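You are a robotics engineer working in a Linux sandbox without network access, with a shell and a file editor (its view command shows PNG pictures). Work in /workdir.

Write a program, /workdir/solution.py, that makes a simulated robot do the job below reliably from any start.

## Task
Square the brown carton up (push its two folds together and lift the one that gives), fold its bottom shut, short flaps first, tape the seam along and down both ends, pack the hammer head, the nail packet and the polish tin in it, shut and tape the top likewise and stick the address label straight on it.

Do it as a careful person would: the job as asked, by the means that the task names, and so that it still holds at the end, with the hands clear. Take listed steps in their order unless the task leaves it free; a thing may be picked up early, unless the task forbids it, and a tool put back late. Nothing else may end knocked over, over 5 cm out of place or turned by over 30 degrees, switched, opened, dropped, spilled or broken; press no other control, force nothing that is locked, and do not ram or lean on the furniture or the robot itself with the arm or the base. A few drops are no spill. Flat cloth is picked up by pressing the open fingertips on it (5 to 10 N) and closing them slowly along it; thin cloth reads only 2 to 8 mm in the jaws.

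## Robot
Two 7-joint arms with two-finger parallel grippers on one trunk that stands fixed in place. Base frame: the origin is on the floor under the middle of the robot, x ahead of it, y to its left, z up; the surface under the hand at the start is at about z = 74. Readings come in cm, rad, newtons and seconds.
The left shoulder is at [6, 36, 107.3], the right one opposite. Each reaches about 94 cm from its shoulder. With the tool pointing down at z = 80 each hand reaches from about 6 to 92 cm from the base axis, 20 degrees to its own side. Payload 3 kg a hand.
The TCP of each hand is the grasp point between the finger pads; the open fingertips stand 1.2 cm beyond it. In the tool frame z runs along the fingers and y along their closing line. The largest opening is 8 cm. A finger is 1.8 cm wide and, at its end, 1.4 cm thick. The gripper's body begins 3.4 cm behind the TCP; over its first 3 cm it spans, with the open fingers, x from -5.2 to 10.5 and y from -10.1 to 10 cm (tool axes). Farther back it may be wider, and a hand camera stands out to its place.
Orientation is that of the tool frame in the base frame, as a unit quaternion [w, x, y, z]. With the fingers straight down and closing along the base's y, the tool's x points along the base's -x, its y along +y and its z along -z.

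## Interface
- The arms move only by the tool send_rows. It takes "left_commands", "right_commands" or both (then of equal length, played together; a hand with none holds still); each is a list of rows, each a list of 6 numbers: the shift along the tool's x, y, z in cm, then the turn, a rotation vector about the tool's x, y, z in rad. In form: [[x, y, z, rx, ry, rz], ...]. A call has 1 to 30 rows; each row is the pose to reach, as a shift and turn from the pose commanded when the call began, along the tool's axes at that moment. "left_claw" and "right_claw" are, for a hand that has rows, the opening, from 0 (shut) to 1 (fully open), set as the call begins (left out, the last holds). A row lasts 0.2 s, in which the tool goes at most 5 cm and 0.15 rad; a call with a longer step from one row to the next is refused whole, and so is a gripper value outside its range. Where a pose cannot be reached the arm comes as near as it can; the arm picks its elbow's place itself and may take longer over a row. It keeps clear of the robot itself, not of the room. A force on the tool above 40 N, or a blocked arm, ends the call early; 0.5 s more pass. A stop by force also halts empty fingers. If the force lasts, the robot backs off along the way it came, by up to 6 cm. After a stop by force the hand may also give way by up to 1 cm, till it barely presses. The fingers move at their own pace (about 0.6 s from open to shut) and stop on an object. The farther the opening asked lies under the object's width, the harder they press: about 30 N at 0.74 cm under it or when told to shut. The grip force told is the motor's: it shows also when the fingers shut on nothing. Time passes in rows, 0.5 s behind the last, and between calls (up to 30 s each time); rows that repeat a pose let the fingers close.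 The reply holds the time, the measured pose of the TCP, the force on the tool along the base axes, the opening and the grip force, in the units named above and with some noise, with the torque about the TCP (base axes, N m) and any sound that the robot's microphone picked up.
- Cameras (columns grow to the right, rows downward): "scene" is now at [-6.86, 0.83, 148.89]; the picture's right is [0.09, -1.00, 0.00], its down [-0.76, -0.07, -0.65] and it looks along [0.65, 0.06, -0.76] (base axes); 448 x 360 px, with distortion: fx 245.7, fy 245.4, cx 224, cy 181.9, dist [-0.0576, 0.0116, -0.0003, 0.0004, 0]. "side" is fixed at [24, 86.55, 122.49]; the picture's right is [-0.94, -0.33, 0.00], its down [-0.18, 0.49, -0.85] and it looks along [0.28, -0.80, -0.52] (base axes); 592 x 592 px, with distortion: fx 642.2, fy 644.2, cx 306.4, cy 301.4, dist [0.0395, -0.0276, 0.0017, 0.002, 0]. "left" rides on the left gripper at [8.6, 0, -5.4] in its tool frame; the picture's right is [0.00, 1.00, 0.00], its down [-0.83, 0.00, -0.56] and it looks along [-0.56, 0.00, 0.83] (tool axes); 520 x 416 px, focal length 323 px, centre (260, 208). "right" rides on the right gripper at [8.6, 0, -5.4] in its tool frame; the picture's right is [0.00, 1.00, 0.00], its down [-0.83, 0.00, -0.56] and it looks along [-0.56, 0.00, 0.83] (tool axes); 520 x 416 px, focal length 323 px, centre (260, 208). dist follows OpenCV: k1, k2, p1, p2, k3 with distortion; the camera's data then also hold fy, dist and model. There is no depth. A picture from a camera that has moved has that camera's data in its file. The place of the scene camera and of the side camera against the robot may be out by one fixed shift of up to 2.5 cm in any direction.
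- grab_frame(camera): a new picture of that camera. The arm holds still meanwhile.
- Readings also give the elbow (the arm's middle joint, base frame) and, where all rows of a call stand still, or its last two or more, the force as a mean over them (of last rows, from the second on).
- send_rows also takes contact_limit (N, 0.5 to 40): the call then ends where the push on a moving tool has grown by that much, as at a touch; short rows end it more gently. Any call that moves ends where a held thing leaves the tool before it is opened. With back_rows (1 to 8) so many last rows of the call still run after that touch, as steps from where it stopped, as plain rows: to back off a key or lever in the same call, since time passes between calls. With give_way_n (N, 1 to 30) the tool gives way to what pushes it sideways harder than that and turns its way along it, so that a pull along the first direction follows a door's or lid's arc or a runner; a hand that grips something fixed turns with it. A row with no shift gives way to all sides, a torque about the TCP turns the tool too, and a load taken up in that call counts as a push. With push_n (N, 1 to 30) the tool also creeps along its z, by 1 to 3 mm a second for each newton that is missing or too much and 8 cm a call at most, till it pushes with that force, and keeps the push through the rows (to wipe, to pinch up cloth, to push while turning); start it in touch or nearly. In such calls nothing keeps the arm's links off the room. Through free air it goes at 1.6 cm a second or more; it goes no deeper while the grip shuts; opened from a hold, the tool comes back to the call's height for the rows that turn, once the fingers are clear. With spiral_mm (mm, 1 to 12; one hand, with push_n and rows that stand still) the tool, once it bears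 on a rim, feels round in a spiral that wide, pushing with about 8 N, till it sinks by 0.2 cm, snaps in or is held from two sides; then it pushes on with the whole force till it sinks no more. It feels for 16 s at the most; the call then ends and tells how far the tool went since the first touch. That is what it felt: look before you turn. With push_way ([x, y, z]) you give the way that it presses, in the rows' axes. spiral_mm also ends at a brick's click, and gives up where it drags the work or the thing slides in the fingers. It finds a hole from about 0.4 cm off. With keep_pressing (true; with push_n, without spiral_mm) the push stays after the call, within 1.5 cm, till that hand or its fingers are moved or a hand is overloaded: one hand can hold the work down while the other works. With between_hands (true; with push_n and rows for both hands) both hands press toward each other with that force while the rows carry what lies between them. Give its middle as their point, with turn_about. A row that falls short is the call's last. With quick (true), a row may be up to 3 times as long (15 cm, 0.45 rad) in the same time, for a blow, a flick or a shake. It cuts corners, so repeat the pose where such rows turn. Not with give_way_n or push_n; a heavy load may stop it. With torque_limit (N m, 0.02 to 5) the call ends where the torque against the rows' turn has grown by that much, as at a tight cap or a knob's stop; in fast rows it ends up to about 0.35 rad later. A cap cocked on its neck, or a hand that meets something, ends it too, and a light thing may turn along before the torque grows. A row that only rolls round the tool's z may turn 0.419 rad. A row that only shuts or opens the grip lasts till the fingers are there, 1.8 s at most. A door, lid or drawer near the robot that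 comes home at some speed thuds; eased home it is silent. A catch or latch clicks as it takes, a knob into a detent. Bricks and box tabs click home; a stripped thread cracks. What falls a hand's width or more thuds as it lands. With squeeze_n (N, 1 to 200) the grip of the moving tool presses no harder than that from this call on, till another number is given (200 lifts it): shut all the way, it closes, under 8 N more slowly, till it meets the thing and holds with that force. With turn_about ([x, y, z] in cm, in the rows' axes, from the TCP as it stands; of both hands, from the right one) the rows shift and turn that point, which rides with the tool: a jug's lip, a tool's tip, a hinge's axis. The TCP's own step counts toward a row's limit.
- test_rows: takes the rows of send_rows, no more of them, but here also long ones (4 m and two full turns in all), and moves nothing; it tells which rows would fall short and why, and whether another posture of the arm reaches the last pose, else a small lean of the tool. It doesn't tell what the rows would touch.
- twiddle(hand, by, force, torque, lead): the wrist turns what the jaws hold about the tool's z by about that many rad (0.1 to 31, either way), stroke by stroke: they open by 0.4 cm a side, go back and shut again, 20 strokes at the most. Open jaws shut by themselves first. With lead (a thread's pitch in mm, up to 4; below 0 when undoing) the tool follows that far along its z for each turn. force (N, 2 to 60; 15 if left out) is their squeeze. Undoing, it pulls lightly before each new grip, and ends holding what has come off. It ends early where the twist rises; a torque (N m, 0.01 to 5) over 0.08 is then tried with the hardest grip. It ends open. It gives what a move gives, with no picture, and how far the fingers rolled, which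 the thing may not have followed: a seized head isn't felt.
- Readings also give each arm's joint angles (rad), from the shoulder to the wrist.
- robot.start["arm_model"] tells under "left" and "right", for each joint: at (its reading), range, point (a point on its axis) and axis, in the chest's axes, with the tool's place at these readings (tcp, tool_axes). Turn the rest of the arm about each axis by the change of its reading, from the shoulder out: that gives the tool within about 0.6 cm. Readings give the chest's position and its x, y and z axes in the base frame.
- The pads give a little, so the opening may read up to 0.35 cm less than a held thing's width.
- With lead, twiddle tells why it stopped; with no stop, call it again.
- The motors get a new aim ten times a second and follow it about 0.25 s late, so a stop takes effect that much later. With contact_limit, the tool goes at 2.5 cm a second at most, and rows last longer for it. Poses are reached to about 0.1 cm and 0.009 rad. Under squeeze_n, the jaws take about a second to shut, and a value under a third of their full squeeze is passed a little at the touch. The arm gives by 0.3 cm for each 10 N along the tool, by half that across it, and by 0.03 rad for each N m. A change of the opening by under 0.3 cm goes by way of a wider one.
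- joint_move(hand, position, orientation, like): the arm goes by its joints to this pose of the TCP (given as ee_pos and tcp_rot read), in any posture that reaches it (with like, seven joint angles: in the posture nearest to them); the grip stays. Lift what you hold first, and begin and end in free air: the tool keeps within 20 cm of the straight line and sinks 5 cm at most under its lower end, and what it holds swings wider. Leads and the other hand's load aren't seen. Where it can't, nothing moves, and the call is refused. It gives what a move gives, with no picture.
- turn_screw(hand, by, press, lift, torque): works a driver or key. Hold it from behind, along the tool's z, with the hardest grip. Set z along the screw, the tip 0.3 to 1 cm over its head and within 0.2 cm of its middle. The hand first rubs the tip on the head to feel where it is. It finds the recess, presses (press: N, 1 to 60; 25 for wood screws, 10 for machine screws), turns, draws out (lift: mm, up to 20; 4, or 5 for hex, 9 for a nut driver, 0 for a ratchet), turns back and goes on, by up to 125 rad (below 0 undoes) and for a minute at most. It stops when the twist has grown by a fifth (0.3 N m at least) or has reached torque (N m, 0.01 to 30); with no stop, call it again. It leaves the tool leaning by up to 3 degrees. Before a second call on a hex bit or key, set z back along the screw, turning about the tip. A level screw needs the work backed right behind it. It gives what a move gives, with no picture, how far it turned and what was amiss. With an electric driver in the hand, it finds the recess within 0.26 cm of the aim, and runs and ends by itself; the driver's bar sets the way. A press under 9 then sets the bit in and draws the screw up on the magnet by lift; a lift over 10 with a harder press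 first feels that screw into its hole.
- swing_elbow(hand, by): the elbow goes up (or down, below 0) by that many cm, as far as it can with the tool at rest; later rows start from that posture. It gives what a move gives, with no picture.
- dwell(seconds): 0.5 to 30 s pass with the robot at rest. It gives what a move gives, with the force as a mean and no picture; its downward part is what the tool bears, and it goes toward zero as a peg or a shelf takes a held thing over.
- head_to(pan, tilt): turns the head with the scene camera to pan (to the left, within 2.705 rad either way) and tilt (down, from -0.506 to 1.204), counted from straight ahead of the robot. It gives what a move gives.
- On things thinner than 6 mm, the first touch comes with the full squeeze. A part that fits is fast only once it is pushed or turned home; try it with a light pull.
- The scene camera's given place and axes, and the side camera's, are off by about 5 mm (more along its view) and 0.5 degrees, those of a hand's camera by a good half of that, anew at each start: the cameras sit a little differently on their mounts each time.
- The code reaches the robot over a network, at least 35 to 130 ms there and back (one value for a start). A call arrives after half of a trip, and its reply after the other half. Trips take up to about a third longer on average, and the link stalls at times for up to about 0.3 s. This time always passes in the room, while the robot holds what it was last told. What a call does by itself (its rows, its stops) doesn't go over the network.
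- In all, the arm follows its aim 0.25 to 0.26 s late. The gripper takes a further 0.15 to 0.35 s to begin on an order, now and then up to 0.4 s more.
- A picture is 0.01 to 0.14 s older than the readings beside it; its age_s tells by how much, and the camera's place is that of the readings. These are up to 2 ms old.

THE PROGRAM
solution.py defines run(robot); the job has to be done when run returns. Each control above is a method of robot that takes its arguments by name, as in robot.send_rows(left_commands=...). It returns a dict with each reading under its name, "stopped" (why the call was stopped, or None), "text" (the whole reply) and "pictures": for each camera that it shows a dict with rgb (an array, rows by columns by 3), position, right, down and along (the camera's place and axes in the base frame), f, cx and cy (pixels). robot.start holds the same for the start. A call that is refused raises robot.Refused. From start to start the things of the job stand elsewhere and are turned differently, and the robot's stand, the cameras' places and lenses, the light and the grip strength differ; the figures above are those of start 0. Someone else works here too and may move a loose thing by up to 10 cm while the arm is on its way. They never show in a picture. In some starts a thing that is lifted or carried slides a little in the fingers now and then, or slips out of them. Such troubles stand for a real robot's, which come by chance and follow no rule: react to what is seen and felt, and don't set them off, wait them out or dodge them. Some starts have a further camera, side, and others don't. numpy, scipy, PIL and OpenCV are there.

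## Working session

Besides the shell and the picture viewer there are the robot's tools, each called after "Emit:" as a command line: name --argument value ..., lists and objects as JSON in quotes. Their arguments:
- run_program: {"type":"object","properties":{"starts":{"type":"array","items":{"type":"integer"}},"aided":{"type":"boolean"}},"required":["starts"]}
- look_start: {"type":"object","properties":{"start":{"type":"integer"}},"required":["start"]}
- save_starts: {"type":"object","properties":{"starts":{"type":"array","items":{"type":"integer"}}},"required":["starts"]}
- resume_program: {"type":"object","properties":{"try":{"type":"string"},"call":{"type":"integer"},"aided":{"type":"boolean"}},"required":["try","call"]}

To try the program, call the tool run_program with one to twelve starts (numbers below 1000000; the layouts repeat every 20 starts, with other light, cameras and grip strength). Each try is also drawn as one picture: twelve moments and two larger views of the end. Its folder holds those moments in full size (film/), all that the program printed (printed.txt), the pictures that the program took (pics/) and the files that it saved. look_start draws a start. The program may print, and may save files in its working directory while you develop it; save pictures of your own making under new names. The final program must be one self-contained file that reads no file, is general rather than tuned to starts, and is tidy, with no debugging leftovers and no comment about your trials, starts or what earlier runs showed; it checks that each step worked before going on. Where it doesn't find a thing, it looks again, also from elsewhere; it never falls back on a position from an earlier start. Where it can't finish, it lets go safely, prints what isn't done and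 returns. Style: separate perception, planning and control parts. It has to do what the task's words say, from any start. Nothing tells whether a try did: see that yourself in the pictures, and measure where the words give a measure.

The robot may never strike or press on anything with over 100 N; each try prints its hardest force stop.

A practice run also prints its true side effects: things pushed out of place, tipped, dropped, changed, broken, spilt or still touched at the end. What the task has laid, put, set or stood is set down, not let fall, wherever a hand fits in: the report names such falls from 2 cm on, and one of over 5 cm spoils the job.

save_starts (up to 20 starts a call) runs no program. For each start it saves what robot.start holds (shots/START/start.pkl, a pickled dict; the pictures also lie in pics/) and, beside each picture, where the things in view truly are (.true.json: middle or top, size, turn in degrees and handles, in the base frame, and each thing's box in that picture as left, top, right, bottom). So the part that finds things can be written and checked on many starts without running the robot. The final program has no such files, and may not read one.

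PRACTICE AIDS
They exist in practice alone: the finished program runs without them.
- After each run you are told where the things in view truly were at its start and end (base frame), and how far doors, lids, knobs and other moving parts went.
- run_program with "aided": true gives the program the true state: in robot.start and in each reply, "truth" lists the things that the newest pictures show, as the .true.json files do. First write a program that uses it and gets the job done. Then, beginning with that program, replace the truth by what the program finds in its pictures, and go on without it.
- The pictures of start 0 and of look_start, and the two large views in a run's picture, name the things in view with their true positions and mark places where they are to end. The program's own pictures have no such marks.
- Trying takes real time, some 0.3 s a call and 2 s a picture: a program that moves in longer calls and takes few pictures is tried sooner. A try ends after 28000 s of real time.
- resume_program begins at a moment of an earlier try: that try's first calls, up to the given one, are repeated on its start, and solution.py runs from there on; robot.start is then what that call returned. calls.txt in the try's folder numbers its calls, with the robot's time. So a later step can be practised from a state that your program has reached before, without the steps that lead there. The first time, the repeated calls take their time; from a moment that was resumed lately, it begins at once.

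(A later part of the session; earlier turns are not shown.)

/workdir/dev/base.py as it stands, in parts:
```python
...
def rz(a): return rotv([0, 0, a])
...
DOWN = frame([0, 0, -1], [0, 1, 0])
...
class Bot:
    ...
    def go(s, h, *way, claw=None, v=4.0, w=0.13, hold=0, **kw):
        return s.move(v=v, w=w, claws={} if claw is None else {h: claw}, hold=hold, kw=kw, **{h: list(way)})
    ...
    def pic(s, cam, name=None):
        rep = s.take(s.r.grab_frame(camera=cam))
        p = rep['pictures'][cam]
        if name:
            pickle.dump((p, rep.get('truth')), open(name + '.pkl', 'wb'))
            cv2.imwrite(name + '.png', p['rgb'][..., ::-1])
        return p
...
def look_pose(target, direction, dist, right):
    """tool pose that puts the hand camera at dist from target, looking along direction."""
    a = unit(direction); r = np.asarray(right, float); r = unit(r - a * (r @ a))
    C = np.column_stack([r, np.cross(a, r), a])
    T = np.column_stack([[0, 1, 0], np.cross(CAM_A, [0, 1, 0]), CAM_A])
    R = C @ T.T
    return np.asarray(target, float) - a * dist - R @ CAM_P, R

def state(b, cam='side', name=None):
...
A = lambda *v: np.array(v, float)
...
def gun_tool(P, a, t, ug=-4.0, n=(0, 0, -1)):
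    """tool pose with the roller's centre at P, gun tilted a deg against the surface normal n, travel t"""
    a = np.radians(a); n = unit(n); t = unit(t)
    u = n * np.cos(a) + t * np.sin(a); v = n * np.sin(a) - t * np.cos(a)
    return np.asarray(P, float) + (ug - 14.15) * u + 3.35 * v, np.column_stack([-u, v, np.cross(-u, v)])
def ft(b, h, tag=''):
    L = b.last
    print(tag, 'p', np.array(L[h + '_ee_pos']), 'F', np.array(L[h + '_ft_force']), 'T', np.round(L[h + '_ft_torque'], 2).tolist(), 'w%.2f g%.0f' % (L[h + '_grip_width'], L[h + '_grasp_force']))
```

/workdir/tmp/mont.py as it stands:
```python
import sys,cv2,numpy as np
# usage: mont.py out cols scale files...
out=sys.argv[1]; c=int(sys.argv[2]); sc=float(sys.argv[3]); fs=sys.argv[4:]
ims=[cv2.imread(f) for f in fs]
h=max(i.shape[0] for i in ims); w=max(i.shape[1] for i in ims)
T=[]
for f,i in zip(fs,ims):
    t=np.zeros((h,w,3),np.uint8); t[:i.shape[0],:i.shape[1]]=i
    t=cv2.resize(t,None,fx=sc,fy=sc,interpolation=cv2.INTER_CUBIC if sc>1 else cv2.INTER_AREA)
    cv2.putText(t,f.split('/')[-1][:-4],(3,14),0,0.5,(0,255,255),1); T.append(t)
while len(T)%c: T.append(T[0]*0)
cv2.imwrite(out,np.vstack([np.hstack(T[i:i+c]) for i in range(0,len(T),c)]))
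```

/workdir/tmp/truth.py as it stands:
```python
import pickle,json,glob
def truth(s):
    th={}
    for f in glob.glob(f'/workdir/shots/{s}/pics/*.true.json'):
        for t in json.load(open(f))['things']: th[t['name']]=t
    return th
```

Emit:
resume_program --try "017_start0" --call 6 --aided true

```text
start 0: the program ran to its end; ended at 64 s after 25 calls; force stops 2, the hardest at 44 N; side effects: order gun is still touched; picture: runs/018_start0/film.png
truly, at the start (base frame, cm): brown carton middle [51.0, 19.0, 74.2], turned -90.0 degrees; hammer head middle [41.1, 45.2, 75.5], turned -103.0 degrees; brown carton inside top [47.0, 19.0, 81.3], turned -90.0 degrees; nail packet middle [50.7, 35.5, 75.4], turned -49.0 degrees; polish tin middle [45.3, -30.5, 75.6], turned -61.0 degrees; address label middle [61.3, 43.0, 81.5], turned -90.0 degrees; brown carton back top flap middle [59.1, 5.0, 75.1], turned to 0.0 degrees (shut 90.0, open 0.0); brown carton back wall middle [51.0, 5.0, 75.1], turned to 178.0 degrees (shut 90.0, open 0.0); red tape gun middle [57.4, -16.6, 76.9], turned 10.0 degrees; brown carton back bottom flap middle [42.9, 5.0, 75.1], turned to 0.0 degrees (shut 90.0, open 0.0); brown carton front top flap middle [59.1, 19.0, 74.2], turned to 0.0 degrees (shut 90.0, open 0.0); brown carton left top flap middle [58.7, 22.0, 74.8], turned to 0.0 degrees (shut 90.0, open 0.0); brown carton left wall middle [51.0, 22.0, 74.8], turned to 2.0 degrees (shut 90.0, open 0.0); brown carton left bottom flap middle [43.3, 22.0, 74.8], turned to 0.0 degrees (shut 90.0, open 0.0); brown carton front bottom flap middle [42.9, 19.0, 74.2], turned to 0.0 degrees (shut 90.0, open 0.0); label feeder middle [65.1, 43.0, 77.7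], turned -90.0 degrees
truly, at the end (base frame, cm): brown carton middle [51.0, 19.0, 74.2], turned -90.0 degrees; hammer head middle [41.1, 45.2, 75.5], turned -103.0 degrees; brown carton inside top [47.0, 19.0, 81.3], turned -90.0 degrees; nail packet middle [50.7, 35.5, 75.4], turned -49.0 degrees; polish tin middle [45.3, -30.5, 75.6], turned -61.0 degrees; address label middle [61.3, 43.0, 81.5], turned -90.0 degrees; brown carton left wall middle [51.0, 22.0, 74.8], turned to 2.0 degrees (shut 90.0, open 0.0); red tape gun middle [59.1, 6.2, 84.4], turned 178.0 degrees; brown carton left top flap middle [58.8, 22.0, 74.8], turned to 0.0 degrees (shut 90.0, open 0.0); brown carton left bottom flap middle [43.3, 22.0, 74.8], turned to 0.1 degrees (shut 90.0, open 0.0); brown carton front top flap middle [59.1, 19.0, 74.2], turned to 0.1 degrees (shut 90.0, open 0.0); brown carton front bottom flap middle [42.9, 19.0, 74.2], turned to 0.1 degrees (shut 90.0, open 0.0); brown carton back top flap middle [59.1, 5.0, 75.0], turned to 0.4 degrees (shut 90.0, open 0.0); brown carton back wall middle [51.0, 5.0, 75.1], turned to 178.0 degrees (shut 90.0, open 0.0); brown carton back bottom flap middle [42.8, 5.0, 75.1], turned to 0.0 degrees (shut 90.0, open 0.0); label feeder middle [65.1, 43.0, 77.7], turned -90.0 degrees
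truly, parts that move: brown carton back top flap turns from 90 (shut) to 0 (open) degrees: 0 at the start, 0 to 0.8 on the way, 0.4 at the end; brown carton back wall turns from 90 (shut) to 0 (open) degrees: 178 at the start, 178 to 178 on the way, 178 at the end; brown carton back bottom flap turns from 90 (shut) to 0 (open) degrees: 0 at the start, 0 to 0 on the way, 0 at the end; brown carton front top flap turns from 90 (shut) to 0 (open) degrees: 0 at the start, 0 to 0.1 on the way, 0.1 at the end; brown carton left top flap turns from 90 (shut) to 0 (open) degrees: 0 at the start, 0 to 0 on the way, 0 at the end; brown carton left wall turns from 90 (shut) to 0 (open) degrees: 2 at the start, 2 to 2 on the way, 2 at the end; brown carton left bottom flap turns from 90 (shut) to 0 (open) degrees: 0 at the start, 0 to 0.1 on the way, 0.1 at the end; brown carton front bottom flap turns from 90 (shut) to 0 (open) degrees: 0 at the start, 0 to 0.1 on the way, 0.1 at the end
   note: ['stopped in row 13 (left hand): the force on the tool changed by as much as was asked; the commanded pose now l']
hold p [51.  24.4 76.4] F [-0.6 -1.1  5.1] T [0.18, 0.08, 0.04] w7.98 g0
free p [60.   6.  95.9] F [ 1.2 -0.5 -3.4] T [-0.02, 0.15, 0.03] w2.17 g30
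   note: ['stopped in row 7 (right hand): the force on the tool changed by as much as was asked; the commanded pose now l']
touch p [60.1  6.  94.9] F [-0.3 -0.3 -3.8] T [0.0, 0.15, -0.01] w2.17 g30
roller z 76.53041630368719
press p [60.2  6.  94.8] F [-1.8 -0.5  2.1] T [-0.09, 0.18, 0.0] w2.17 g30
59 p [59.2  6.  94.9] F [0.6 0.3 3.4] T [0.02, 0.03, -0.01] w2.17 g30
58 p [58.2  6.1 94.9] F [ 1.  -0.3  2.5] T [-0.03, 0.01, -0.01] w2.17 g30
56 p [56.2  6.  94.9] F [ 0.2 -0.3  3.9] T [0.0, 0.0, -0.01] w2.17 g30
53 p [53.2  6.  94.9] F [ 1.  -0.2  2.8] T [-0.04, 0.03, 0.0] w2.17 g30
50 p [50.2  6.  94.9] F [0.8 0.3 4.2] T [0.01, -0.06, 0.01] w2.17 g30
47 p [47.3  6.  94.9] F [ 0.5 -0.2  4.6] T [0.01, -0.01, 0.01] w2.17 g30
a10 p [53.5  6.1 93.7] F [-0.5  1.2  0.4] T [0.02, 0.4, -0.01] w2.17 g30
a30 p [59.1  6.1 90.3] F [-0.5 -0.7 -0.4] T [-0.02, 0.38, -0.01] w2.20 g30
a40 p [61.3  6.1 88.2] F [-0.4  0.   3.9] T [-0.04, 0.36, 0.01] w2.20 g31
   off by right 0.93 0.024 [63.6  6.2 86.3] [63.1  6.  85.5] [ 7.1 -2.8 37. ] []
a50 p [63.8  6.1 87.3] F [ 7.1 -2.8 37. ] T [0.04, 0.72, 0.07] w2.28 g30
   note: ['stopped in row 2 (right hand): the force on the tool passed its limit at 44 N (the readings are from after the']
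a55 p [64.   6.1 87.3] F [-0.5  0.1  4.4] T [-0.06, 0.25, -0.01] w2.17 g30
   note: ['stopped in row 4 (right hand): the force on the tool passed its limit at 44 N (the readings are from after the']
a60 p [65.1  6.  86.9] F [0.7 0.2 3.2] T [-0.01, 0.05, 0.03] w2.18 g30
off p [63.5  6.2 85.6] F [ 2.   1.5 19. ] T [0.18, 0.9, -0.04] w2.45 g30
off p [61.4  6.  87.7] F [ 0.5  0.4 -3.2] T [-0.03, -0.15, 0.0] w2.20 g30
[('red tape gun', {'name': 'red tape gun', 'centre': [59.1, 6.2, 84.4], 'size': [30.7, 12.5, 5.8], 'yaw': 178.0, 'tilt': 91, 'foot_top_z': [71.3, 97.4], 'handles': [[66.3, 5.9, 90.5]]})]
```

```bash
cd /workdir/tmp; R=../runs/018_start0; python3 mont.py m.png 2 1.0 $R/a0.png $R/a1.png $R/a2.png $R/a3.png; cat $R/calls.txt | tr '\n' ';'
```

```text
1 4.8 s send_rows;2 6.8 s send_rows;3 8.7 s send_rows;4 11.9 s send_rows;5 12.1 s grab_frame;6 17.1 s send_rows;7 24.0 s send_rows;8 25.2 s send_rows;9 28.5 s send_rows;10 29.8 s send_rows;11 32.2 s send_rows;12 34.2 s send_rows;13 34.3 s grab_frame;14 35.8 s send_rows;15 37.3 s send_rows;16 38.7 s send_rows;17 40.6 s send_rows;18 42.8 s send_rows;19 45.0 s send_rows;20 47.3 s send_rows;21 47.4 s grab_frame;22 49.9 s send_rows;23 52.3 s send_rows;24 54.1 s send_rows;25 56.0 s send_rows;26 56.9 s send_rows;27 58.3 s send_rows;28 58.5 s grab_frame;29 60.7 s send_rows;30 63.4 s send_rows;31 63.5 s grab_frame;
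```

View /workdir/tmp/m.png

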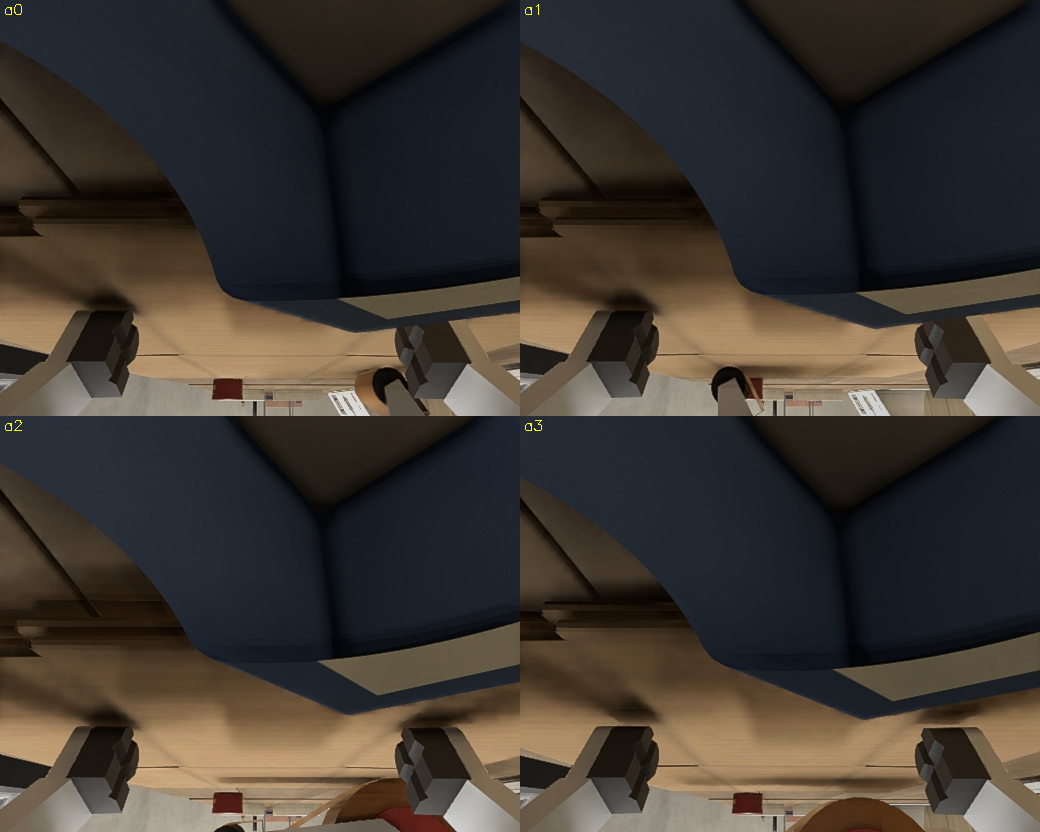

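```bash
cd /workdir/runs/018_start0; ls film; python3 -c "
from PIL import Image
import glob
for f in sorted(glob.glob('film/*'))[:3]+sorted(glob.glob('film/*'))[-3:]: print(f, Image.open(f).size)
print(Image.open('film.png').size)"
```

```text
00_0s.png
01_7s.png
02_12s.png
03_17s.png
04_24s.png
05_30s.png
06_36s.png
07_43s.png
08_50s.png
09_56s.png
10_63s.png
11_64s.png
film/00_0s.png (640, 400)
film/01_7s.png (640, 400)
film/02_12s.png (640, 400)
film/09_56s.png (640, 400)
film/10_63s.png (640, 400)
film/11_64s.png (640, 400)
(1280, 1000)
```

View /workdir/runs/018_start0/film.png

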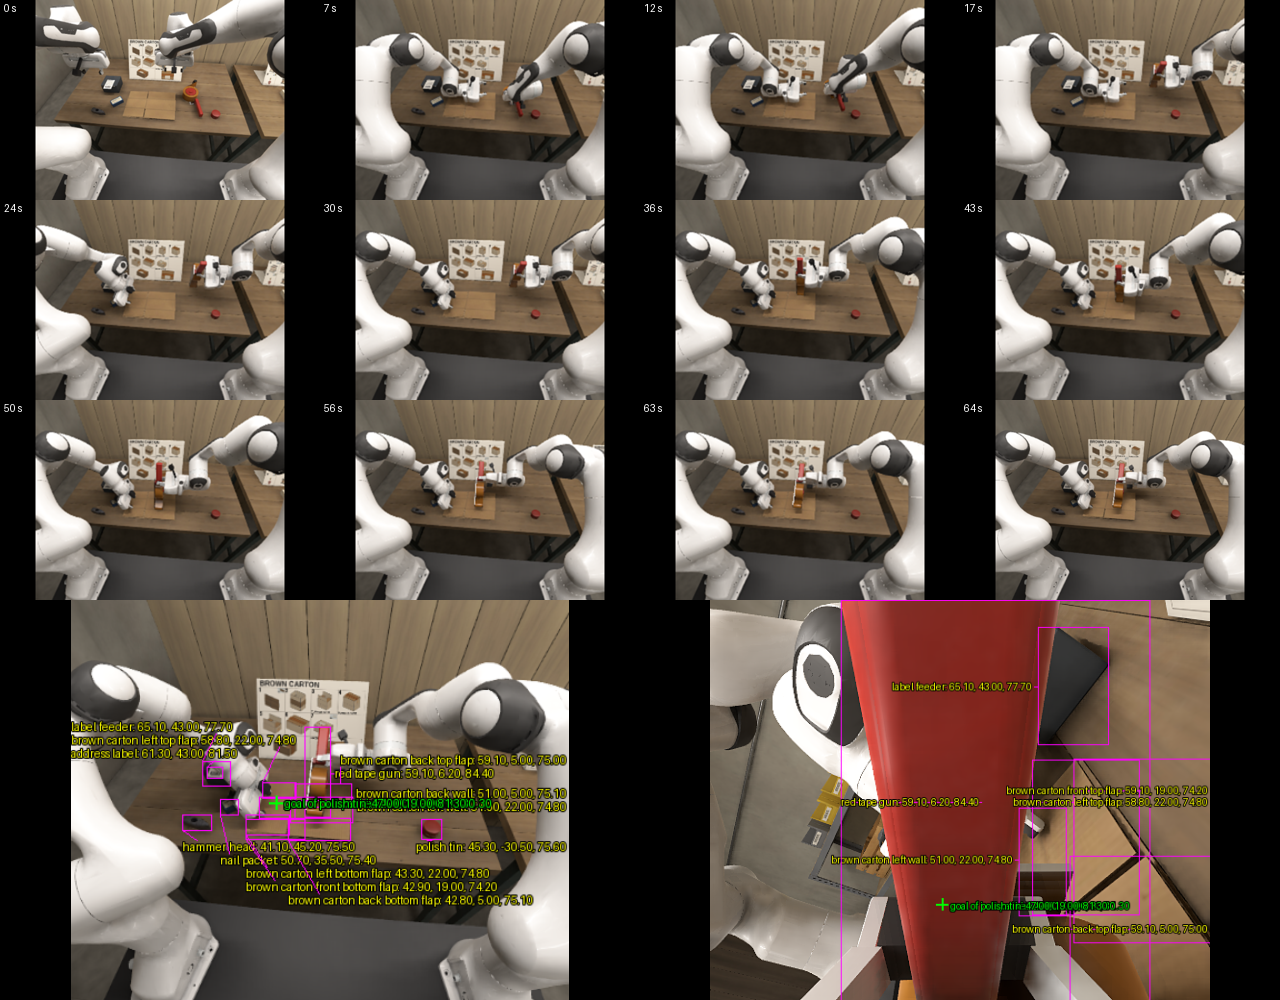

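```bash
cd /workdir; cat > dev/e11.py <<'EOF'
def run(robot):
    b = Bot(robot)
    T = [-1, 0, 0]; Y = 6; a = -10; z = 76.53
    b.go('left', (b.cmd['left'][0] + [0, 0, 12], None))
    b.go('left', look_pose([52, 6, 77], [0, -1, -0.8], 20, [1, 0, 0])); b.pic('left', 'a0')
    b.go('right', gun_tool([46, Y, z + 3], a, T), v=0.5, hold=2); ft(b, 'right', 'off'); b.pic('left', 'a1'); state(b)
    b.go('right', gun_tool([56, Y, z + 2], -40, T), gun_tool([56, Y, z + 0.3], -40, T), hold=2)
    b.go('right', gun_tool([56, Y, z - 0.6], -40, T), v=0.2, hold=5); ft(b, 'right', 'press')
    b.go('right', gun_tool([50, Y, z - 0.6], -40, T), v=0.3, hold=2); ft(b, 'right', 'rolled'); b.pic('left', 'a2')
    b.go('right', gun_tool([49, Y, z + 3], -40, T), v=0.5, hold=2); ft(b, 'right', 'off'); b.pic('left', 'a3'); state(b)
EOF
cat dev/base.py dev/e11.py > solution.py
```

```text
(no output)
```

Emit:
resume_program --try "018_start0" --call 21 --aided true

```text
start 0: the program ran to its end; ended at 65 s after 13 calls; force stops 0; side effects: order gun is still touched; picture: runs/019_start0/film.png
truly, at the start (base frame, cm): brown carton middle [51.0, 19.0, 74.2], turned -90.0 degrees; hammer head middle [41.1, 45.2, 75.5], turned -103.0 degrees; brown carton inside top [47.0, 19.0, 81.3], turned -90.0 degrees; nail packet middle [50.7, 35.5, 75.4], turned -49.0 degrees; polish tin middle [45.3, -30.5, 75.6], turned -61.0 degrees; address label middle [61.3, 43.0, 81.5], turned -90.0 degrees; brown carton back top flap middle [59.1, 5.0, 75.1], turned to 0.0 degrees (shut 90.0, open 0.0); brown carton back wall middle [51.0, 5.0, 75.1], turned to 178.0 degrees (shut 90.0, open 0.0); red tape gun middle [57.4, -16.6, 76.9], turned 10.0 degrees; brown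 carton back bottom flap middle [42.9, 5.0, 75.1], turned to 0.0 degrees (shut 90.0, open 0.0); brown carton front top flap middle [59.1, 19.0, 74.2], turned to 0.0 degrees (shut 90.0, open 0.0); brown carton left top flap middle [58.7, 22.0, 74.8], turned to 0.0 degrees (shut 90.0, open 0.0); brown carton left wall middle [51.0, 22.0, 74.8], turned to 2.0 degrees (shut 90.0, open 0.0); brown carton left bottom flap middle [43.3, 22.0, 74.8], turned to 0.0 degrees (shut 90.0, open 0.0); brown carton front bottom flap middle [42.9, 19.0, 74.2], turned to 0.0 degrees (shut 90.0, open 0.0); label feeder middle [65.1, 43.0, 77.7], turned -90.0 degrees
truly, at the end (base frame, cm): brown carton middle [51.0, 19.0, 74.2], turned -90.0 degrees; hammer head middle [41.1, 45.2, 75.5], turned -103.0 degrees; brown carton inside top [47.0, 19.0, 81.3], turned -90.0 degrees; nail packet middle [50.7, 35.5, 75.4], turned -49.0 degrees; polish tin middle [45.3, -30.5, 75.6], turned -61.0 degrees; address label middle [61.3, 43.0, 81.5], turned -90.0 degrees; red tape gun middle [43.7, 6.0, 93.4], turned 0.0 degrees; brown carton left wall middle [51.0, 22.0, 74.8], turned to 2.0 degrees (shut 90.0, open 0.0); brown carton left top flap middle [58.7, 22.0, 74.8], turned to 0.0 degrees (shut 90.0, open 0.0); brown carton left bottom flap middle [43.3, 22.0, 74.8], turned to 0.0 degrees (shut 90.0, open 0.0); brown carton front top flap middle [59.1, 19.0, 74.2], turned to 0.1 degrees (shut 90.0, open 0.0); brown carton front bottom flap middle [42.9, 19.0, 74.2], turned to 0.1 degrees (shut 90.0, open 0.0); brown carton back wall middle [51.0, 5.0, 75.1], turned to 178.0 degrees (shut 90.0, open 0.0); brown carton back top flap middle [59.1, 5.0, 75.0], turned to 0.4 degrees (shut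 90.0, open 0.0); brown carton back bottom flap middle [42.9, 5.0, 75.1], turned to 0.0 degrees (shut 90.0, open 0.0); label feeder middle [65.1, 43.0, 77.7], turned -90.0 degrees
truly, parts that move: brown carton back top flap turns from 90 (shut) to 0 (open) degrees: 0 at the start, 0 to 0.6 on the way, 0.4 at the end; brown carton back wall turns from 90 (shut) to 0 (open) degrees: 178 at the start, 178 to 178 on the way, 178 at the end; brown carton back bottom flap turns from 90 (shut) to 0 (open) degrees: 0 at the start, 0 to 0 on the way, 0 at the end; brown carton front top flap turns from 90 (shut) to 0 (open) degrees: 0 at the start, 0 to 0.1 on the way, 0.1 at the end; brown carton left top flap turns from 90 (shut) to 0 (open) degrees: 0 at the start, 0 to 0 on the way, 0 at the end; brown carton left wall turns from 90 (shut) to 0 (open) degrees: 2 at the start, 2 to 2 on the way, 2 at the end; brown carton left bottom flap turns from 90 (shut) to 0 (open) degrees: 0 at the start, 0 to 0 on the way, 0 at the end; brown carton front bottom flap turns from 90 (shut) to 0 (open) degrees: 0 at the start, 0 to 0.1 on the way, 0.1 at the end
   note: ['left hand out of reach, approached as far as the arm can: row 2 (row 2: joint 5, 6 at its end (1 is at the sho']
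   off by left 8.0 0.005 [51.1 24.4 80.4] [51.1 24.4 88.4] [0.5 0.5 0.8] ['left hand out of reach, approached as far as the arm can: row 2 (row 2: joint 5, 6 at its end (1 is at the shoulder); short by 4.0 cm and 0.0 rad)']
   note: ['left hand out of reach, approached as far as the arm can: row 2 (row 2: joint 5, 6 at its end (1 is at the sho']
   off by left 10.62 0.103 [51.2 21.3 82.1] [52.  11.8 86.9] [ 0.3  0.3 -0.5] ['left hand out of reach, approached as far as the arm can: row 2 (row 2: joint 5, 6 at its end (1 is at the shoulder); short by 3.5 cm and 0.035 rad)']
off p [46.1  6.  97.8] F [-0.6  0.3 -4.3] T [0.0, 0.11, -0.02] w2.17 g30
[None] Bb=0 Bt=0 Bw=178 Fb=0 Ft=0 Lb=0 Lt=0 lw=2 rw=2 | carton [51.0, 19.0, 74.2] y-90.0 t0 | inside [47.0, 19.0, 81.3] y-90.0 tNone
press p [46.9  6.  92.2] F [-1.8 -0.6  6.7] T [0.04, -0.65, -0.04] w2.17 g30
rolled p [40.9  6.  92.1] F [ 1.3 -0.6  3.9] T [0.03, -0.7, -0.06] w2.21 g30
off p [39.8  6.  95.5] F [-0.3  0.3 -3. ] T [0.01, 0.24, -0.03] w2.21 g29
[None] Bb=0 Bt=0 Bw=178 Fb=0 Ft=0 Lb=0 Lt=0 lw=2 rw=2 | carton [51.0, 19.0, 74.2] y-90.0 t0 | inside [47.0, 19.0, 81.3] y-90.0 tNone
```

```bash
cd /workdir/tmp; R=$(ls -d ../runs/* | tail -1); python3 mont.py m.png 2 1.0 $R/a0.png $R/a1.png $R/a2.png $R/a3.png
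```

```text
(no output)
```

View /workdir/tmp/m.png

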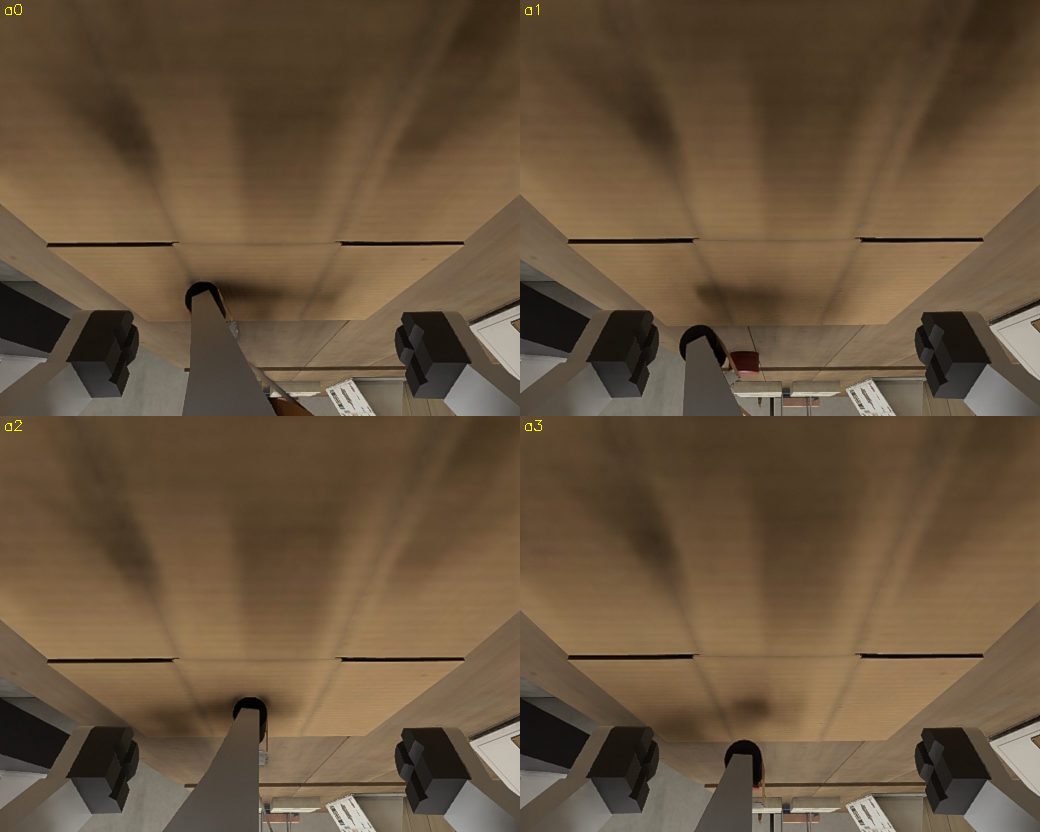

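```bash
cd /workdir; cat > dev/e12.py <<'EOF'
def run(robot):
    b = Bot(robot)
    # gun level, head toward the left, seen from above and round about by the left camera
    Rg = rz(np.radians(80)); R = Rg @ DOWN
    P = A(52, 8, 84)
    b.go('left', ([48, 30, 104], DOWN))
    b.go('right', ([56, -17, 100], rz(0.2) @ DOWN), (P - Rg @ [18.15, -3.35, 0], R))
    for k, (d, dist, r) in enumerate([([0, -0.05, -1], 17, [1, 0, 0]), ([0, -1, -0.9], 15, [1, 0, 0]), ([0.8, -0.6, -0.9], 15, [0.6, 0.8, 0]), ([-0.8, -0.6, -0.9], 15, [0.6, -0.8, 0])]):
        tgt = P + ([-2, -3, 0] if k == 0 else [0, -1, 0])
        p, Rl = look_pose(tgt, d, dist, r)
        print(p, Rl[:, 2])
        b.go('left', (p + [0, 0, 4], Rl), (p, Rl)); b.pic('left', 'a%d' % k)
EOF
cat dev/base.py dev/e12.py > solution.py
```

```text
(no output)
```

Emit:
resume_program --try "017_start0" --call 5 --aided true

```text
start 0: the program ran to its end; ended at 32 s after 10 calls; force stops 0; side effects: order gun is still touched; picture: runs/020_start0/film.png
truly, at the start (base frame, cm): brown carton middle [51.0, 19.0, 74.2], turned -90.0 degrees; hammer head middle [41.1, 45.2, 75.5], turned -103.0 degrees; brown carton inside top [47.0, 19.0, 81.3], turned -90.0 degrees; nail packet middle [50.7, 35.5, 75.4], turned -49.0 degrees; polish tin middle [45.3, -30.5, 75.6], turned -61.0 degrees; address label middle [61.3, 43.0, 81.5], turned -90.0 degrees; brown carton back top flap middle [59.1, 5.0, 75.1], turned to 0.0 degrees (shut 90.0, open 0.0); brown carton back wall middle [51.0, 5.0, 75.1], turned to 178.0 degrees (shut 90.0, open 0.0); red tape gun middle [57.4, -16.6, 76.9], turned 10.0 degrees; brown carton back bottom flap middle [42.9, 5.0, 75.1], turned to 0.0 degrees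 (shut 90.0, open 0.0); brown carton front top flap middle [59.1, 19.0, 74.2], turned to 0.0 degrees (shut 90.0, open 0.0); brown carton left top flap middle [58.7, 22.0, 74.8], turned to 0.0 degrees (shut 90.0, open 0.0); brown carton left wall middle [51.0, 22.0, 74.8], turned to 2.0 degrees (shut 90.0, open 0.0); brown carton left bottom flap middle [43.3, 22.0, 74.8], turned to 0.0 degrees (shut 90.0, open 0.0); brown carton front bottom flap middle [42.9, 19.0, 74.2], turned to 0.0 degrees (shut 90.0, open 0.0); label feeder middle [65.1, 43.0, 77.7], turned -90.0 degrees
truly, at the end (base frame, cm): brown carton middle [51.0, 19.0, 74.2], turned -90.0 degrees; hammer head middle [41.1, 45.2, 75.5], turned -103.0 degrees; brown carton inside top [47.0, 19.0, 81.3], turned -90.0 degrees; nail packet middle [50.7, 35.5, 75.4], turned -49.0 degrees; polish tin middle [45.3, -30.5, 75.6], turned -61.0 degrees; address label middle [61.3, 43.0, 81.5], turned -90.0 degrees; red tape gun middle [44.4, -5.0, 84.0], turned 80.0 degrees; brown carton right bottom flap middle [43.3, 2.0, 74.4], turned to -0.0 degrees (shut 90.0, open 0.0); brown carton right wall middle [51.0, 2.0, 74.4], turned to 2.0 degrees (shut 90.0, open 0.0); brown carton back wall middle [51.0, 5.0, 75.1], turned to 178.0 degrees (shut 90.0, open 0.0); brown carton back bottom flap middle [42.9, 5.0, 75.1], turned to 0.0 degrees (shut 90.0, open 0.0); brown carton back top flap middle [59.1, 5.0, 75.1], turned to 0.0 degrees (shut 90.0, open 0.0); brown carton right top flap middle [58.7, 2.0, 74.4], turned to -0.0 degrees (shut 90.0, open 0.0); brown carton front top flap middle [59.1, 19.0, 74.2], turned to 0.0 degrees (shut 90.0, open 0.0); brown carton left wall middle [51.0, 22.0, 74.8], turned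 to 2.0 degrees (shut 90.0, open 0.0); brown carton left top flap middle [58.7, 22.0, 74.8], turned to 0.0 degrees (shut 90.0, open 0.0)
truly, parts that move: brown carton back top flap turns from 90 (shut) to 0 (open) degrees: 0 at the start, 0 to 0 on the way, 0 at the end; brown carton back wall turns from 90 (shut) to 0 (open) degrees: 178 at the start, 178 to 178 on the way, 178 at the end; brown carton back bottom flap turns from 90 (shut) to 0 (open) degrees: 0 at the start, 0 to 0 on the way, 0 at the end; brown carton front top flap turns from 90 (shut) to 0 (open) degrees: 0 at the start, 0 to 0 on the way, 0 at the end; brown carton left top flap turns from 90 (shut) to 0 (open) degrees: 0 at the start, 0 to 0 on the way, 0 at the end; brown carton left wall turns from 90 (shut) to 0 (open) degrees: 2 at the start, 2 to 2 on the way, 2 at the end; brown carton left bottom flap turns from 90 (shut) to 0 (open) degrees: 0 at the start, 0 to 0 on the way, 0 at the end; brown carton front bottom flap turns from 90 (shut) to 0 (open) degrees: 0 at the start, 0 to 0 on the way, 0 at the end
[50.   1.3 91.9] [ 0.   0.5 -0.9]
   note: ['left hand out of reach, approached as far as the arm can: row 12 (row 12: the arm would meet the other arm; sh']
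   off by left 6.4 0.219 [49.8  5.2 97. ] [50.   1.3 91.9] [-0.4 -1.5 -0.2] ['left hand out of reach, approached as far as the arm can: row 12 (row 12: the arm would meet the other arm; short by 1.7 cm and 0.087 rad)']
[52.   8.5 90.8] [ 0.  -0.2 -1. ]
[50.8  7.9 90.8] [ 0.2 -0.1 -1. ]
[53.2  7.9 90.8] [-0.2 -0.1 -1. ]
```

```bash
cd /workdir/tmp; R=$(ls -d ../runs/* | tail -1); python3 mont.py m.png 2 1.3 $R/a0.png $R/a1.png $R/a2.png $R/a3.png
```

```text
(no output)
```

View /workdir/tmp/m.png

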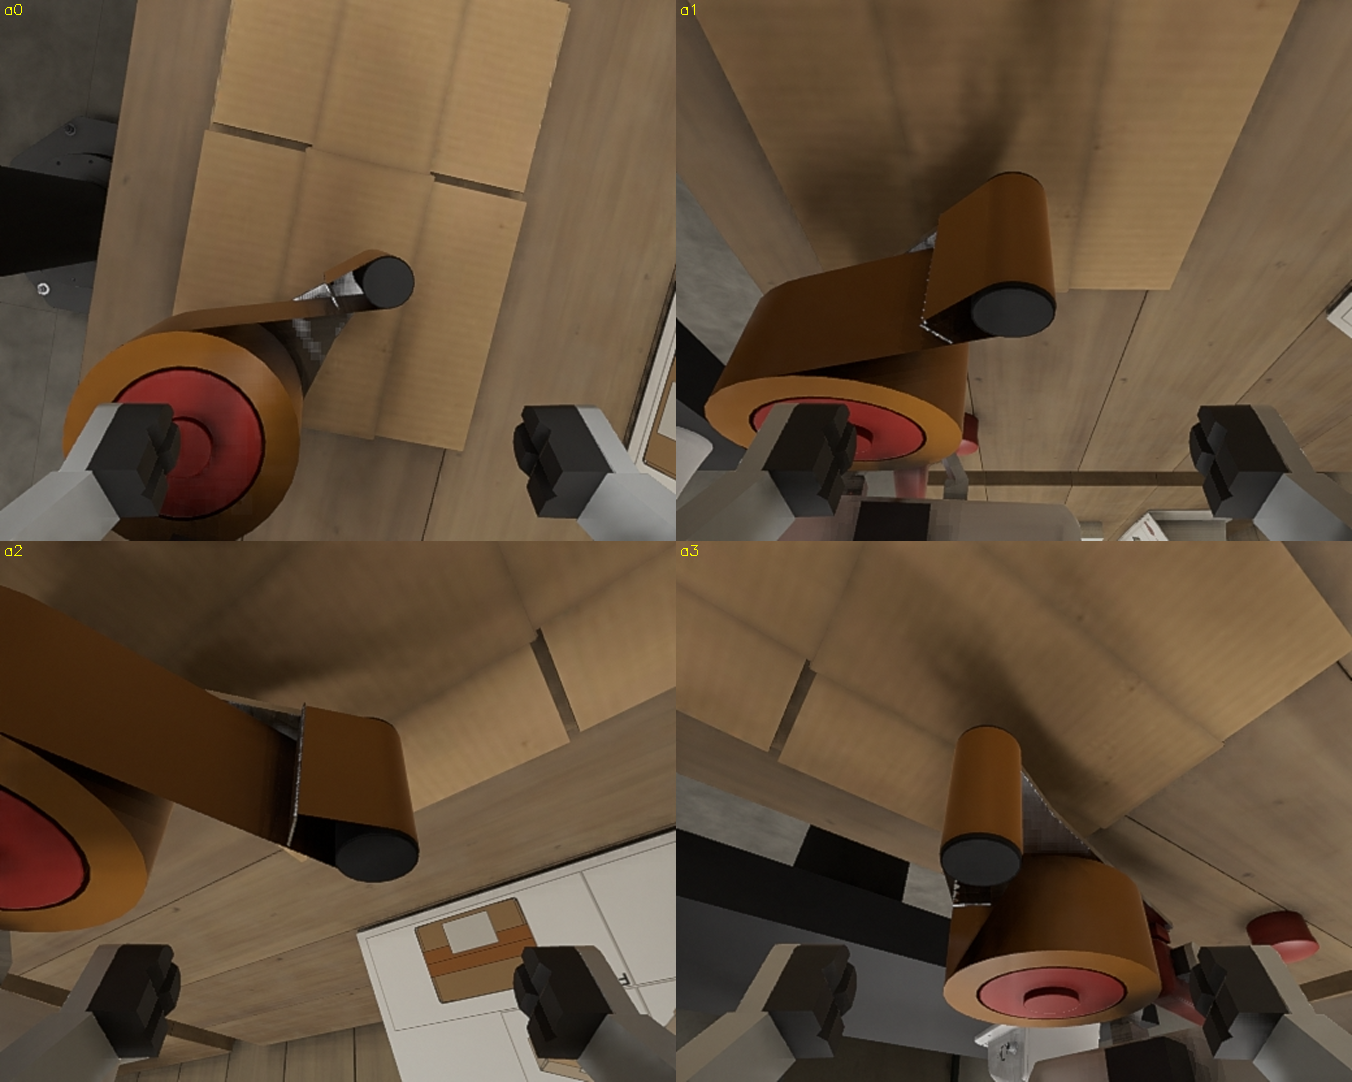

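```bash
cd /workdir
python3 -c "
import pickle,json
s=pickle.load(open('shots/0/start.pkl','rb'))
print([k for k in s])
m=s['arm_model']
for h in m:
    print(h, {k:v for k,v in m[h].items() if k!='joints'} if isinstance(m[h],dict) else m[h])
    if isinstance(m[h],dict):
        for j in m[h].get('joints',[]): print('  ',j)
for i in range(0,20):
    s=pickle.load(open('shots/%d/start.pkl'%i,'rb')); print(i,s['left_ee_pos'],s['right_ee_pos'],s['chest position'],s['head pan, tilt'])
"
```

```text
['stopped', 'text', 'time_s', 'left_ee_pos', 'left_tcp_rot', 'left_ft_force', 'left_ft_torque', 'left_grip_width', 'left_grasp_force', 'left_joint angles', 'left_elbow', 'right_ee_pos', 'right_tcp_rot', 'right_ft_force', 'right_ft_torque', 'right_grip_width', 'right_grasp_force', 'right_joint angles', 'right_elbow', 'chest position', 'chest axes', 'head pan, tilt', 'pictures', 'arm_model']
left {'at': [-0.10193, -0.52377, 0.03927, 2.60647, 0.02269, 1.05872, -0.07889], 'range': [[-2.86234, 2.86234], [-1.72788, 1.72788], [-2.86234, 2.86234], [0.10472, 3.03687], [-2.86234, 2.86234], [-0.57596, 3.12414], [-3.64774, 2.07694]], 'point': [[6.0, 36.0, 0.0], [6.0, 36.0, 0.0], [-9.72, 34.39, 27.36], [-2.59, 34.8, 31.49], [34.82, 37.57, 19.86], [34.82, 37.57, 19.86], [43.6, 38.26, 9.16]], 'axis': [[0.0, 0.0, -1.0], [-0.1018, 0.9948, 0.0], [0.4976, 0.0509, -0.8659], [-0.0678, 0.9975, 0.0197], [-0.869, -0.0687, 0.4901], [-0.0789, 0.9969, 0.0], [0.0, 0.0, 1.0]], 'slides': [False, False, False, False, False, False, False], 'tcp': [43.6, 38.26, -0.84], 'tool_axes': [[-1.0, -0.0001, 0.0], [-0.0001, 1.0, 0.0], [0.0, 0.0, -1.0]]}
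right {'at': [0.5147, 0.23038, 0.09111, 1.93889, -0.02513, 0.9732, 0.6175], 'range': [[-2.86234, 2.86234], [-1.72788, 1.72788], [-2.86234, 2.86234], [0.10472, 3.03687], [-2.86234, 2.86234], [-0.57596, 3.12414], [-3.64774, 2.07694]], 'point': [[6.0, -36.0, 0.0], [6.0, -36.0, 0.0], [12.28, -32.45, 30.76], [18.88, -27.86, 28.89], [48.66, -6.95, 14.1], [48.66, -6.95, 14.1], [55.84, -1.86, 3.41]], 'axis': [[0.0, 0.0, 1.0], [-0.4923, 0.8704, 0.0], [0.1988, 0.1125, 0.9736], [-0.5673, 0.8232, 0.0208], [0.6741, 0.4787, -0.5626], [-0.579, 0.8153, 0.0], [0.0001, 0.0001, -1.0]], 'slides': [False, False, False, False, False, False, False], 'tcp': [55.84, -1.86, -6.59], 'tool_axes': [[-1.0, -0.0001, -0.0001], [-0.0001, 1.0, 0.0001], [0.0001, 0.0001, -1.0]]}
0 [43.6, 38.27, 106.48] [55.84, -1.86, 100.7] [0.01, -0.01, 107.31] [0.087, 0.867]
1 [39.29, 40.36, 99.57] [57.08, 3.65, 103.21] [-0.02, -0.02, 107.29] [0.164, 0.918]
2 [46.42, 38.91, 105.59] [68.16, -2.07, 101.6] [-0.01, 0.0, 107.29] [0.065, 0.859]
3 [56.35, 31.73, 101.74] [52.92, -11.13, 106.85] [0.0, 0.01, 107.3] [-0.12, 0.904]
4 [45.52, 44.81, 102.09] [48.3, -4.46, 99.63] [0.02, -0.0, 107.3] [0.222, 0.899]
5 [39.69, 43.9, 98.91] [40.88, 3.87, 106.29] [-0.02, 0.01, 107.31] [0.096, 0.792]
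6 [38.39, 55.13, 99.0] [47.78, 8.34, 103.62] [-0.02, -0.01, 107.29] [0.14, 0.93]
7 [48.96, 26.04, 107.27] [62.4, -11.83, 99.16] [0.02, -0.01, 107.31] [-0.086, 0.939]
8 [46.08, 29.83, 98.95] [58.3, -2.95, 108.3] [0.02, 0.01, 107.3] [0.059, 0.813]
9 [44.24, 50.52, 99.22] [51.67, 1.8, 99.6] [-0.0, -0.01, 107.29] [0.176, 0.906]
10 [45.7, 32.32, 103.94] [66.72, -13.94, 101.05] [0.0, 0.0, 107.3] [0.0, 0.787]
11 [44.17, 28.44, 104.77] [47.87, -7.95, 103.22] [-0.0, 0.0, 107.31] [-0.031, 0.901]
12 [39.36, 39.61, 107.21] [61.97, -2.07, 101.91] [0.01, -0.0, 107.29] [-0.019, 0.995]
13 [46.77, 42.28, 108.19] [53.97, -1.77, 108.18] [0.01, -0.02, 107.31] [0.075, 1.018]
14 [41.82, 34.72, 104.8] [63.74, 1.7, 102.61] [-0.01, 0.01, 107.31] [0.026, 0.922]
15 [53.71, 38.81, 104.74] [59.84, -18.64, 103.15] [-0.01, -0.01, 107.29] [0.045, 0.812]
16 [43.05, 33.29, 102.69] [51.43, -4.38, 99.67] [-0.0, 0.01, 107.29] [0.115, 0.934]
17 [55.68, 38.18, 98.95] [62.21, -10.71, 100.69] [0.01, 0.01, 107.31] [-0.014, 0.932]
18 [39.67, 37.25, 101.65] [65.16, 2.76, 104.34] [-0.01, -0.02, 107.3] [0.056, 0.881]
19 [46.18, 42.32, 105.13] [60.82, -10.67, 106.68] [-0.0, -0.01, 107.31] [-0.051, 0.972]
```

```bash
cd /workdir; cat > tmp/lay.py <<'EOF'
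import sys; sys.path.insert(0,'/workdir/tmp')
from truth import truth
import numpy as np
for s in range(20):
    t=truth(s); g=t.get('red tape gun'); d=np.array(g['centre'][:2])-[57.4,-16.6] if g else np.zeros(2)
    o='%2d d(%5.1f,%5.1f)'%(s,*d)
    for n in ('brown carton','hammer head','nail packet','polish tin','label feeder'):
        if n in t:
            c=np.array(t[n]['centre'][:2])-d
            if n=='brown carton':
                a=np.radians(t[n]['yaw']); c=c+7*np.array([np.cos(a),np.sin(a)])
            o+=' %s(%4.1f,%5.1f,%4d)'%(n.split()[0][0].upper(),*c,t[n]['yaw'])
        else: o+=' '*19
    print(o)
EOF
python3 tmp/lay.py
cat > tmp/arm.py <<'EOF'
import numpy as np, pickle
from scipy.spatial.transform import Rotation as Rot
from scipy.optimize import least_squares
S=pickle.load(open('/workdir/shots/0/start.pkl','rb')); M=S['arm_model']; CH=np.array([0,0,107.3])
def fk(h,q):
    m=M[h]; R=np.eye(3); t=np.zeros(3); pts=[]
    for i in range(7):
        p=np.array(m['point'][i]); a=np.array(m['axis'][i]); a=a/np.linalg.norm(a)
        pts.append(R@p+t+CH)
        Ri=Rot.from_rotvec(a*(q[i]-m['at'][i])).as_matrix()
        t=t+R@(p-Ri@p); R=R@Ri
    return R@np.array(m['tcp'])+t+CH, R@np.array(m['tool_axes']).T, np.array(pts)
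RG=np.array(M['left']['range'])
def ik(h,p,R,q0=None,w=0.02):
    q0=np.array(M[h]['at'] if q0 is None else q0); mid=RG.mean(1); half=(RG[:,1]-RG[:,0])/2
    def f(q):
        P,Q,pts=fk(h,q)
        return np.r_[(P-p),30*Rot.from_matrix(Q.T@R).as_rotvec(),w*(q-q0),0.3*((q-mid)/half)**5]
    r=least_squares(f,np.clip(q0,RG[:,0]+1e-3,RG[:,1]-1e-3),bounds=(RG[:,0],RG[:,1]),max_nfev=60)
    return r.x,np.linalg.norm(r.fun[:6]),np.minimum(r.x-RG[:,0],RG[:,1]-r.x)
def rep(h,p,R,q0=None,tag=''):
    q,e,m=ik(h,p,R,q0); pts=fk(h,q)[2]
    print('%-22s err %.1f margin %.2f(j%d) q %s elbow %s wrist %s'%(tag,e,m.min(),m.argmin()+1,np.round(q,1),np.round(pts[3]),np.round(pts[4])))
    return q
EOF
```

```text
 0 d(  0.0,  0.0) B(51.0, 12.0, -90) H(41.1, 45.2,-103) N(50.7, 35.5, -49) P(45.3,-30.5, -61) L(65.1, 43.0, -90)
 1 d( -5.0,  0.0) B(56.0, 13.6,-109) H(42.8, 51.4,  45) N(44.7, 41.4,  92) P(48.8,-34.0, -21) L(65.1, 43.0, -90)
 2 d(  5.0, -5.0) B(47.4, 11.1, -85) H(38.3, 42.7, -65) N(47.8, 45.8,-106) P(50.4,-34.0,  10) L(60.8, 43.2, -93)
 3 d(  0.0,-10.0) B(57.6, 12.8, -58) H(56.1, 47.5,  76) N(43.3, 39.8, -48) P(42.1,-39.7,-179) L(66.5, 44.3, -90)
 4 d( -5.0,  0.0) B(49.8,  8.9, -60) H(51.4, 55.5, 118) N(49.0, 38.1,-124) P(64.6,-31.9,  51) L(65.7, 38.9,-106)
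 5 d(  5.0,  5.0) B(51.0, 12.0, -90) H(68.4, 30.5,-160) N(51.1, 44.8, 142) P(50.4,-35.3, -51) L(65.1, 43.0, -90)
 6 d(-10.0,  5.0) B(50.1, 10.6, -63) H(52.8, 50.1, 115) N(54.6, 35.7, -75) P(44.3,-37.4,  46) L(67.4, 45.0, -79)
 7 d( -5.0,-10.0) B(46.4,  4.8,-115) H(50.6, 49.5,   4) N(46.5, 35.5,-142) P(44.0,-31.7,  47) L(65.7, 35.2,-110)
 8 d(  5.0,  0.0)                    H(47.2, 46.8,-155) N(42.7, 34.7,  12) P(57.5,-35.2,-135) L(62.9, 44.7, -59)
 9 d(  0.0,  0.0) B(51.0, 12.0, -90) H(37.1, 41.7,-105) N(50.7, 42.7, 149) P(36.3,-18.7, 102) L(65.1, 43.0, -90)
10 d( 15.0, -5.0) B(49.4,  9.8, -67) H(40.9, 33.2,-169) N(49.5, 45.1, 154) P(45.2,-35.2, -24)                   
11 d( -5.0,-10.0)                    H(42.8, 40.5,-101) N(49.6, 51.5,  58) P(53.7,-33.9, -70) L(65.1, 43.0, -90)
12 d(-10.0, -5.0) B(50.7,  9.4, -68) H(39.8, 42.6, -22) N(50.5, 43.9, -82) P(52.2,-34.0,-160) L(61.3, 37.2, -87)
13 d(-10.0,-10.0) B(50.8, 11.1,-115) H(40.0, 37.4,  92) N(43.5, 53.0,-155) P(36.4,-11.0,-164) L(60.2, 41.2, -84)
14 d(  0.0,  0.0) B(52.9, 11.4, -71) H(34.3, 25.9, -97) N(40.7, 38.7, -44) P(39.0,-38.5, 136) L(57.0, 40.6,-107)
15 d(-10.0,-10.0) B(56.5,  9.3,-144) H(44.8, 35.1, -94) N(47.5, 48.0,-172) P(59.3,-33.0,-146) L(61.3, 45.8,-107)
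16 d( -5.0,-10.0)                    H(41.5, 41.6,-180) N(51.3, 54.0, -56) P(36.4,-17.2,  16) L(68.8, 43.9,-100)
17 d(-10.0, -5.0) B(47.0,  6.6, -78) H(48.9, 39.8,  63) N(57.8, 35.4,  73) P(54.8,-33.1,-171) L(74.0, 41.9, -96)
18 d(  0.0,  0.0) B(49.8, 11.5, -56) H(53.1, 47.6,-130) N(48.8, 36.8, -11) P(49.3,-33.3, -55)                   
19 d(-10.0,-10.0) B(51.0, 12.0, -90) H(47.8, 49.3, -84) N(38.9, 35.2, -84) P(44.0,-36.2,  94) L(65.1, 43.0, -90)
```

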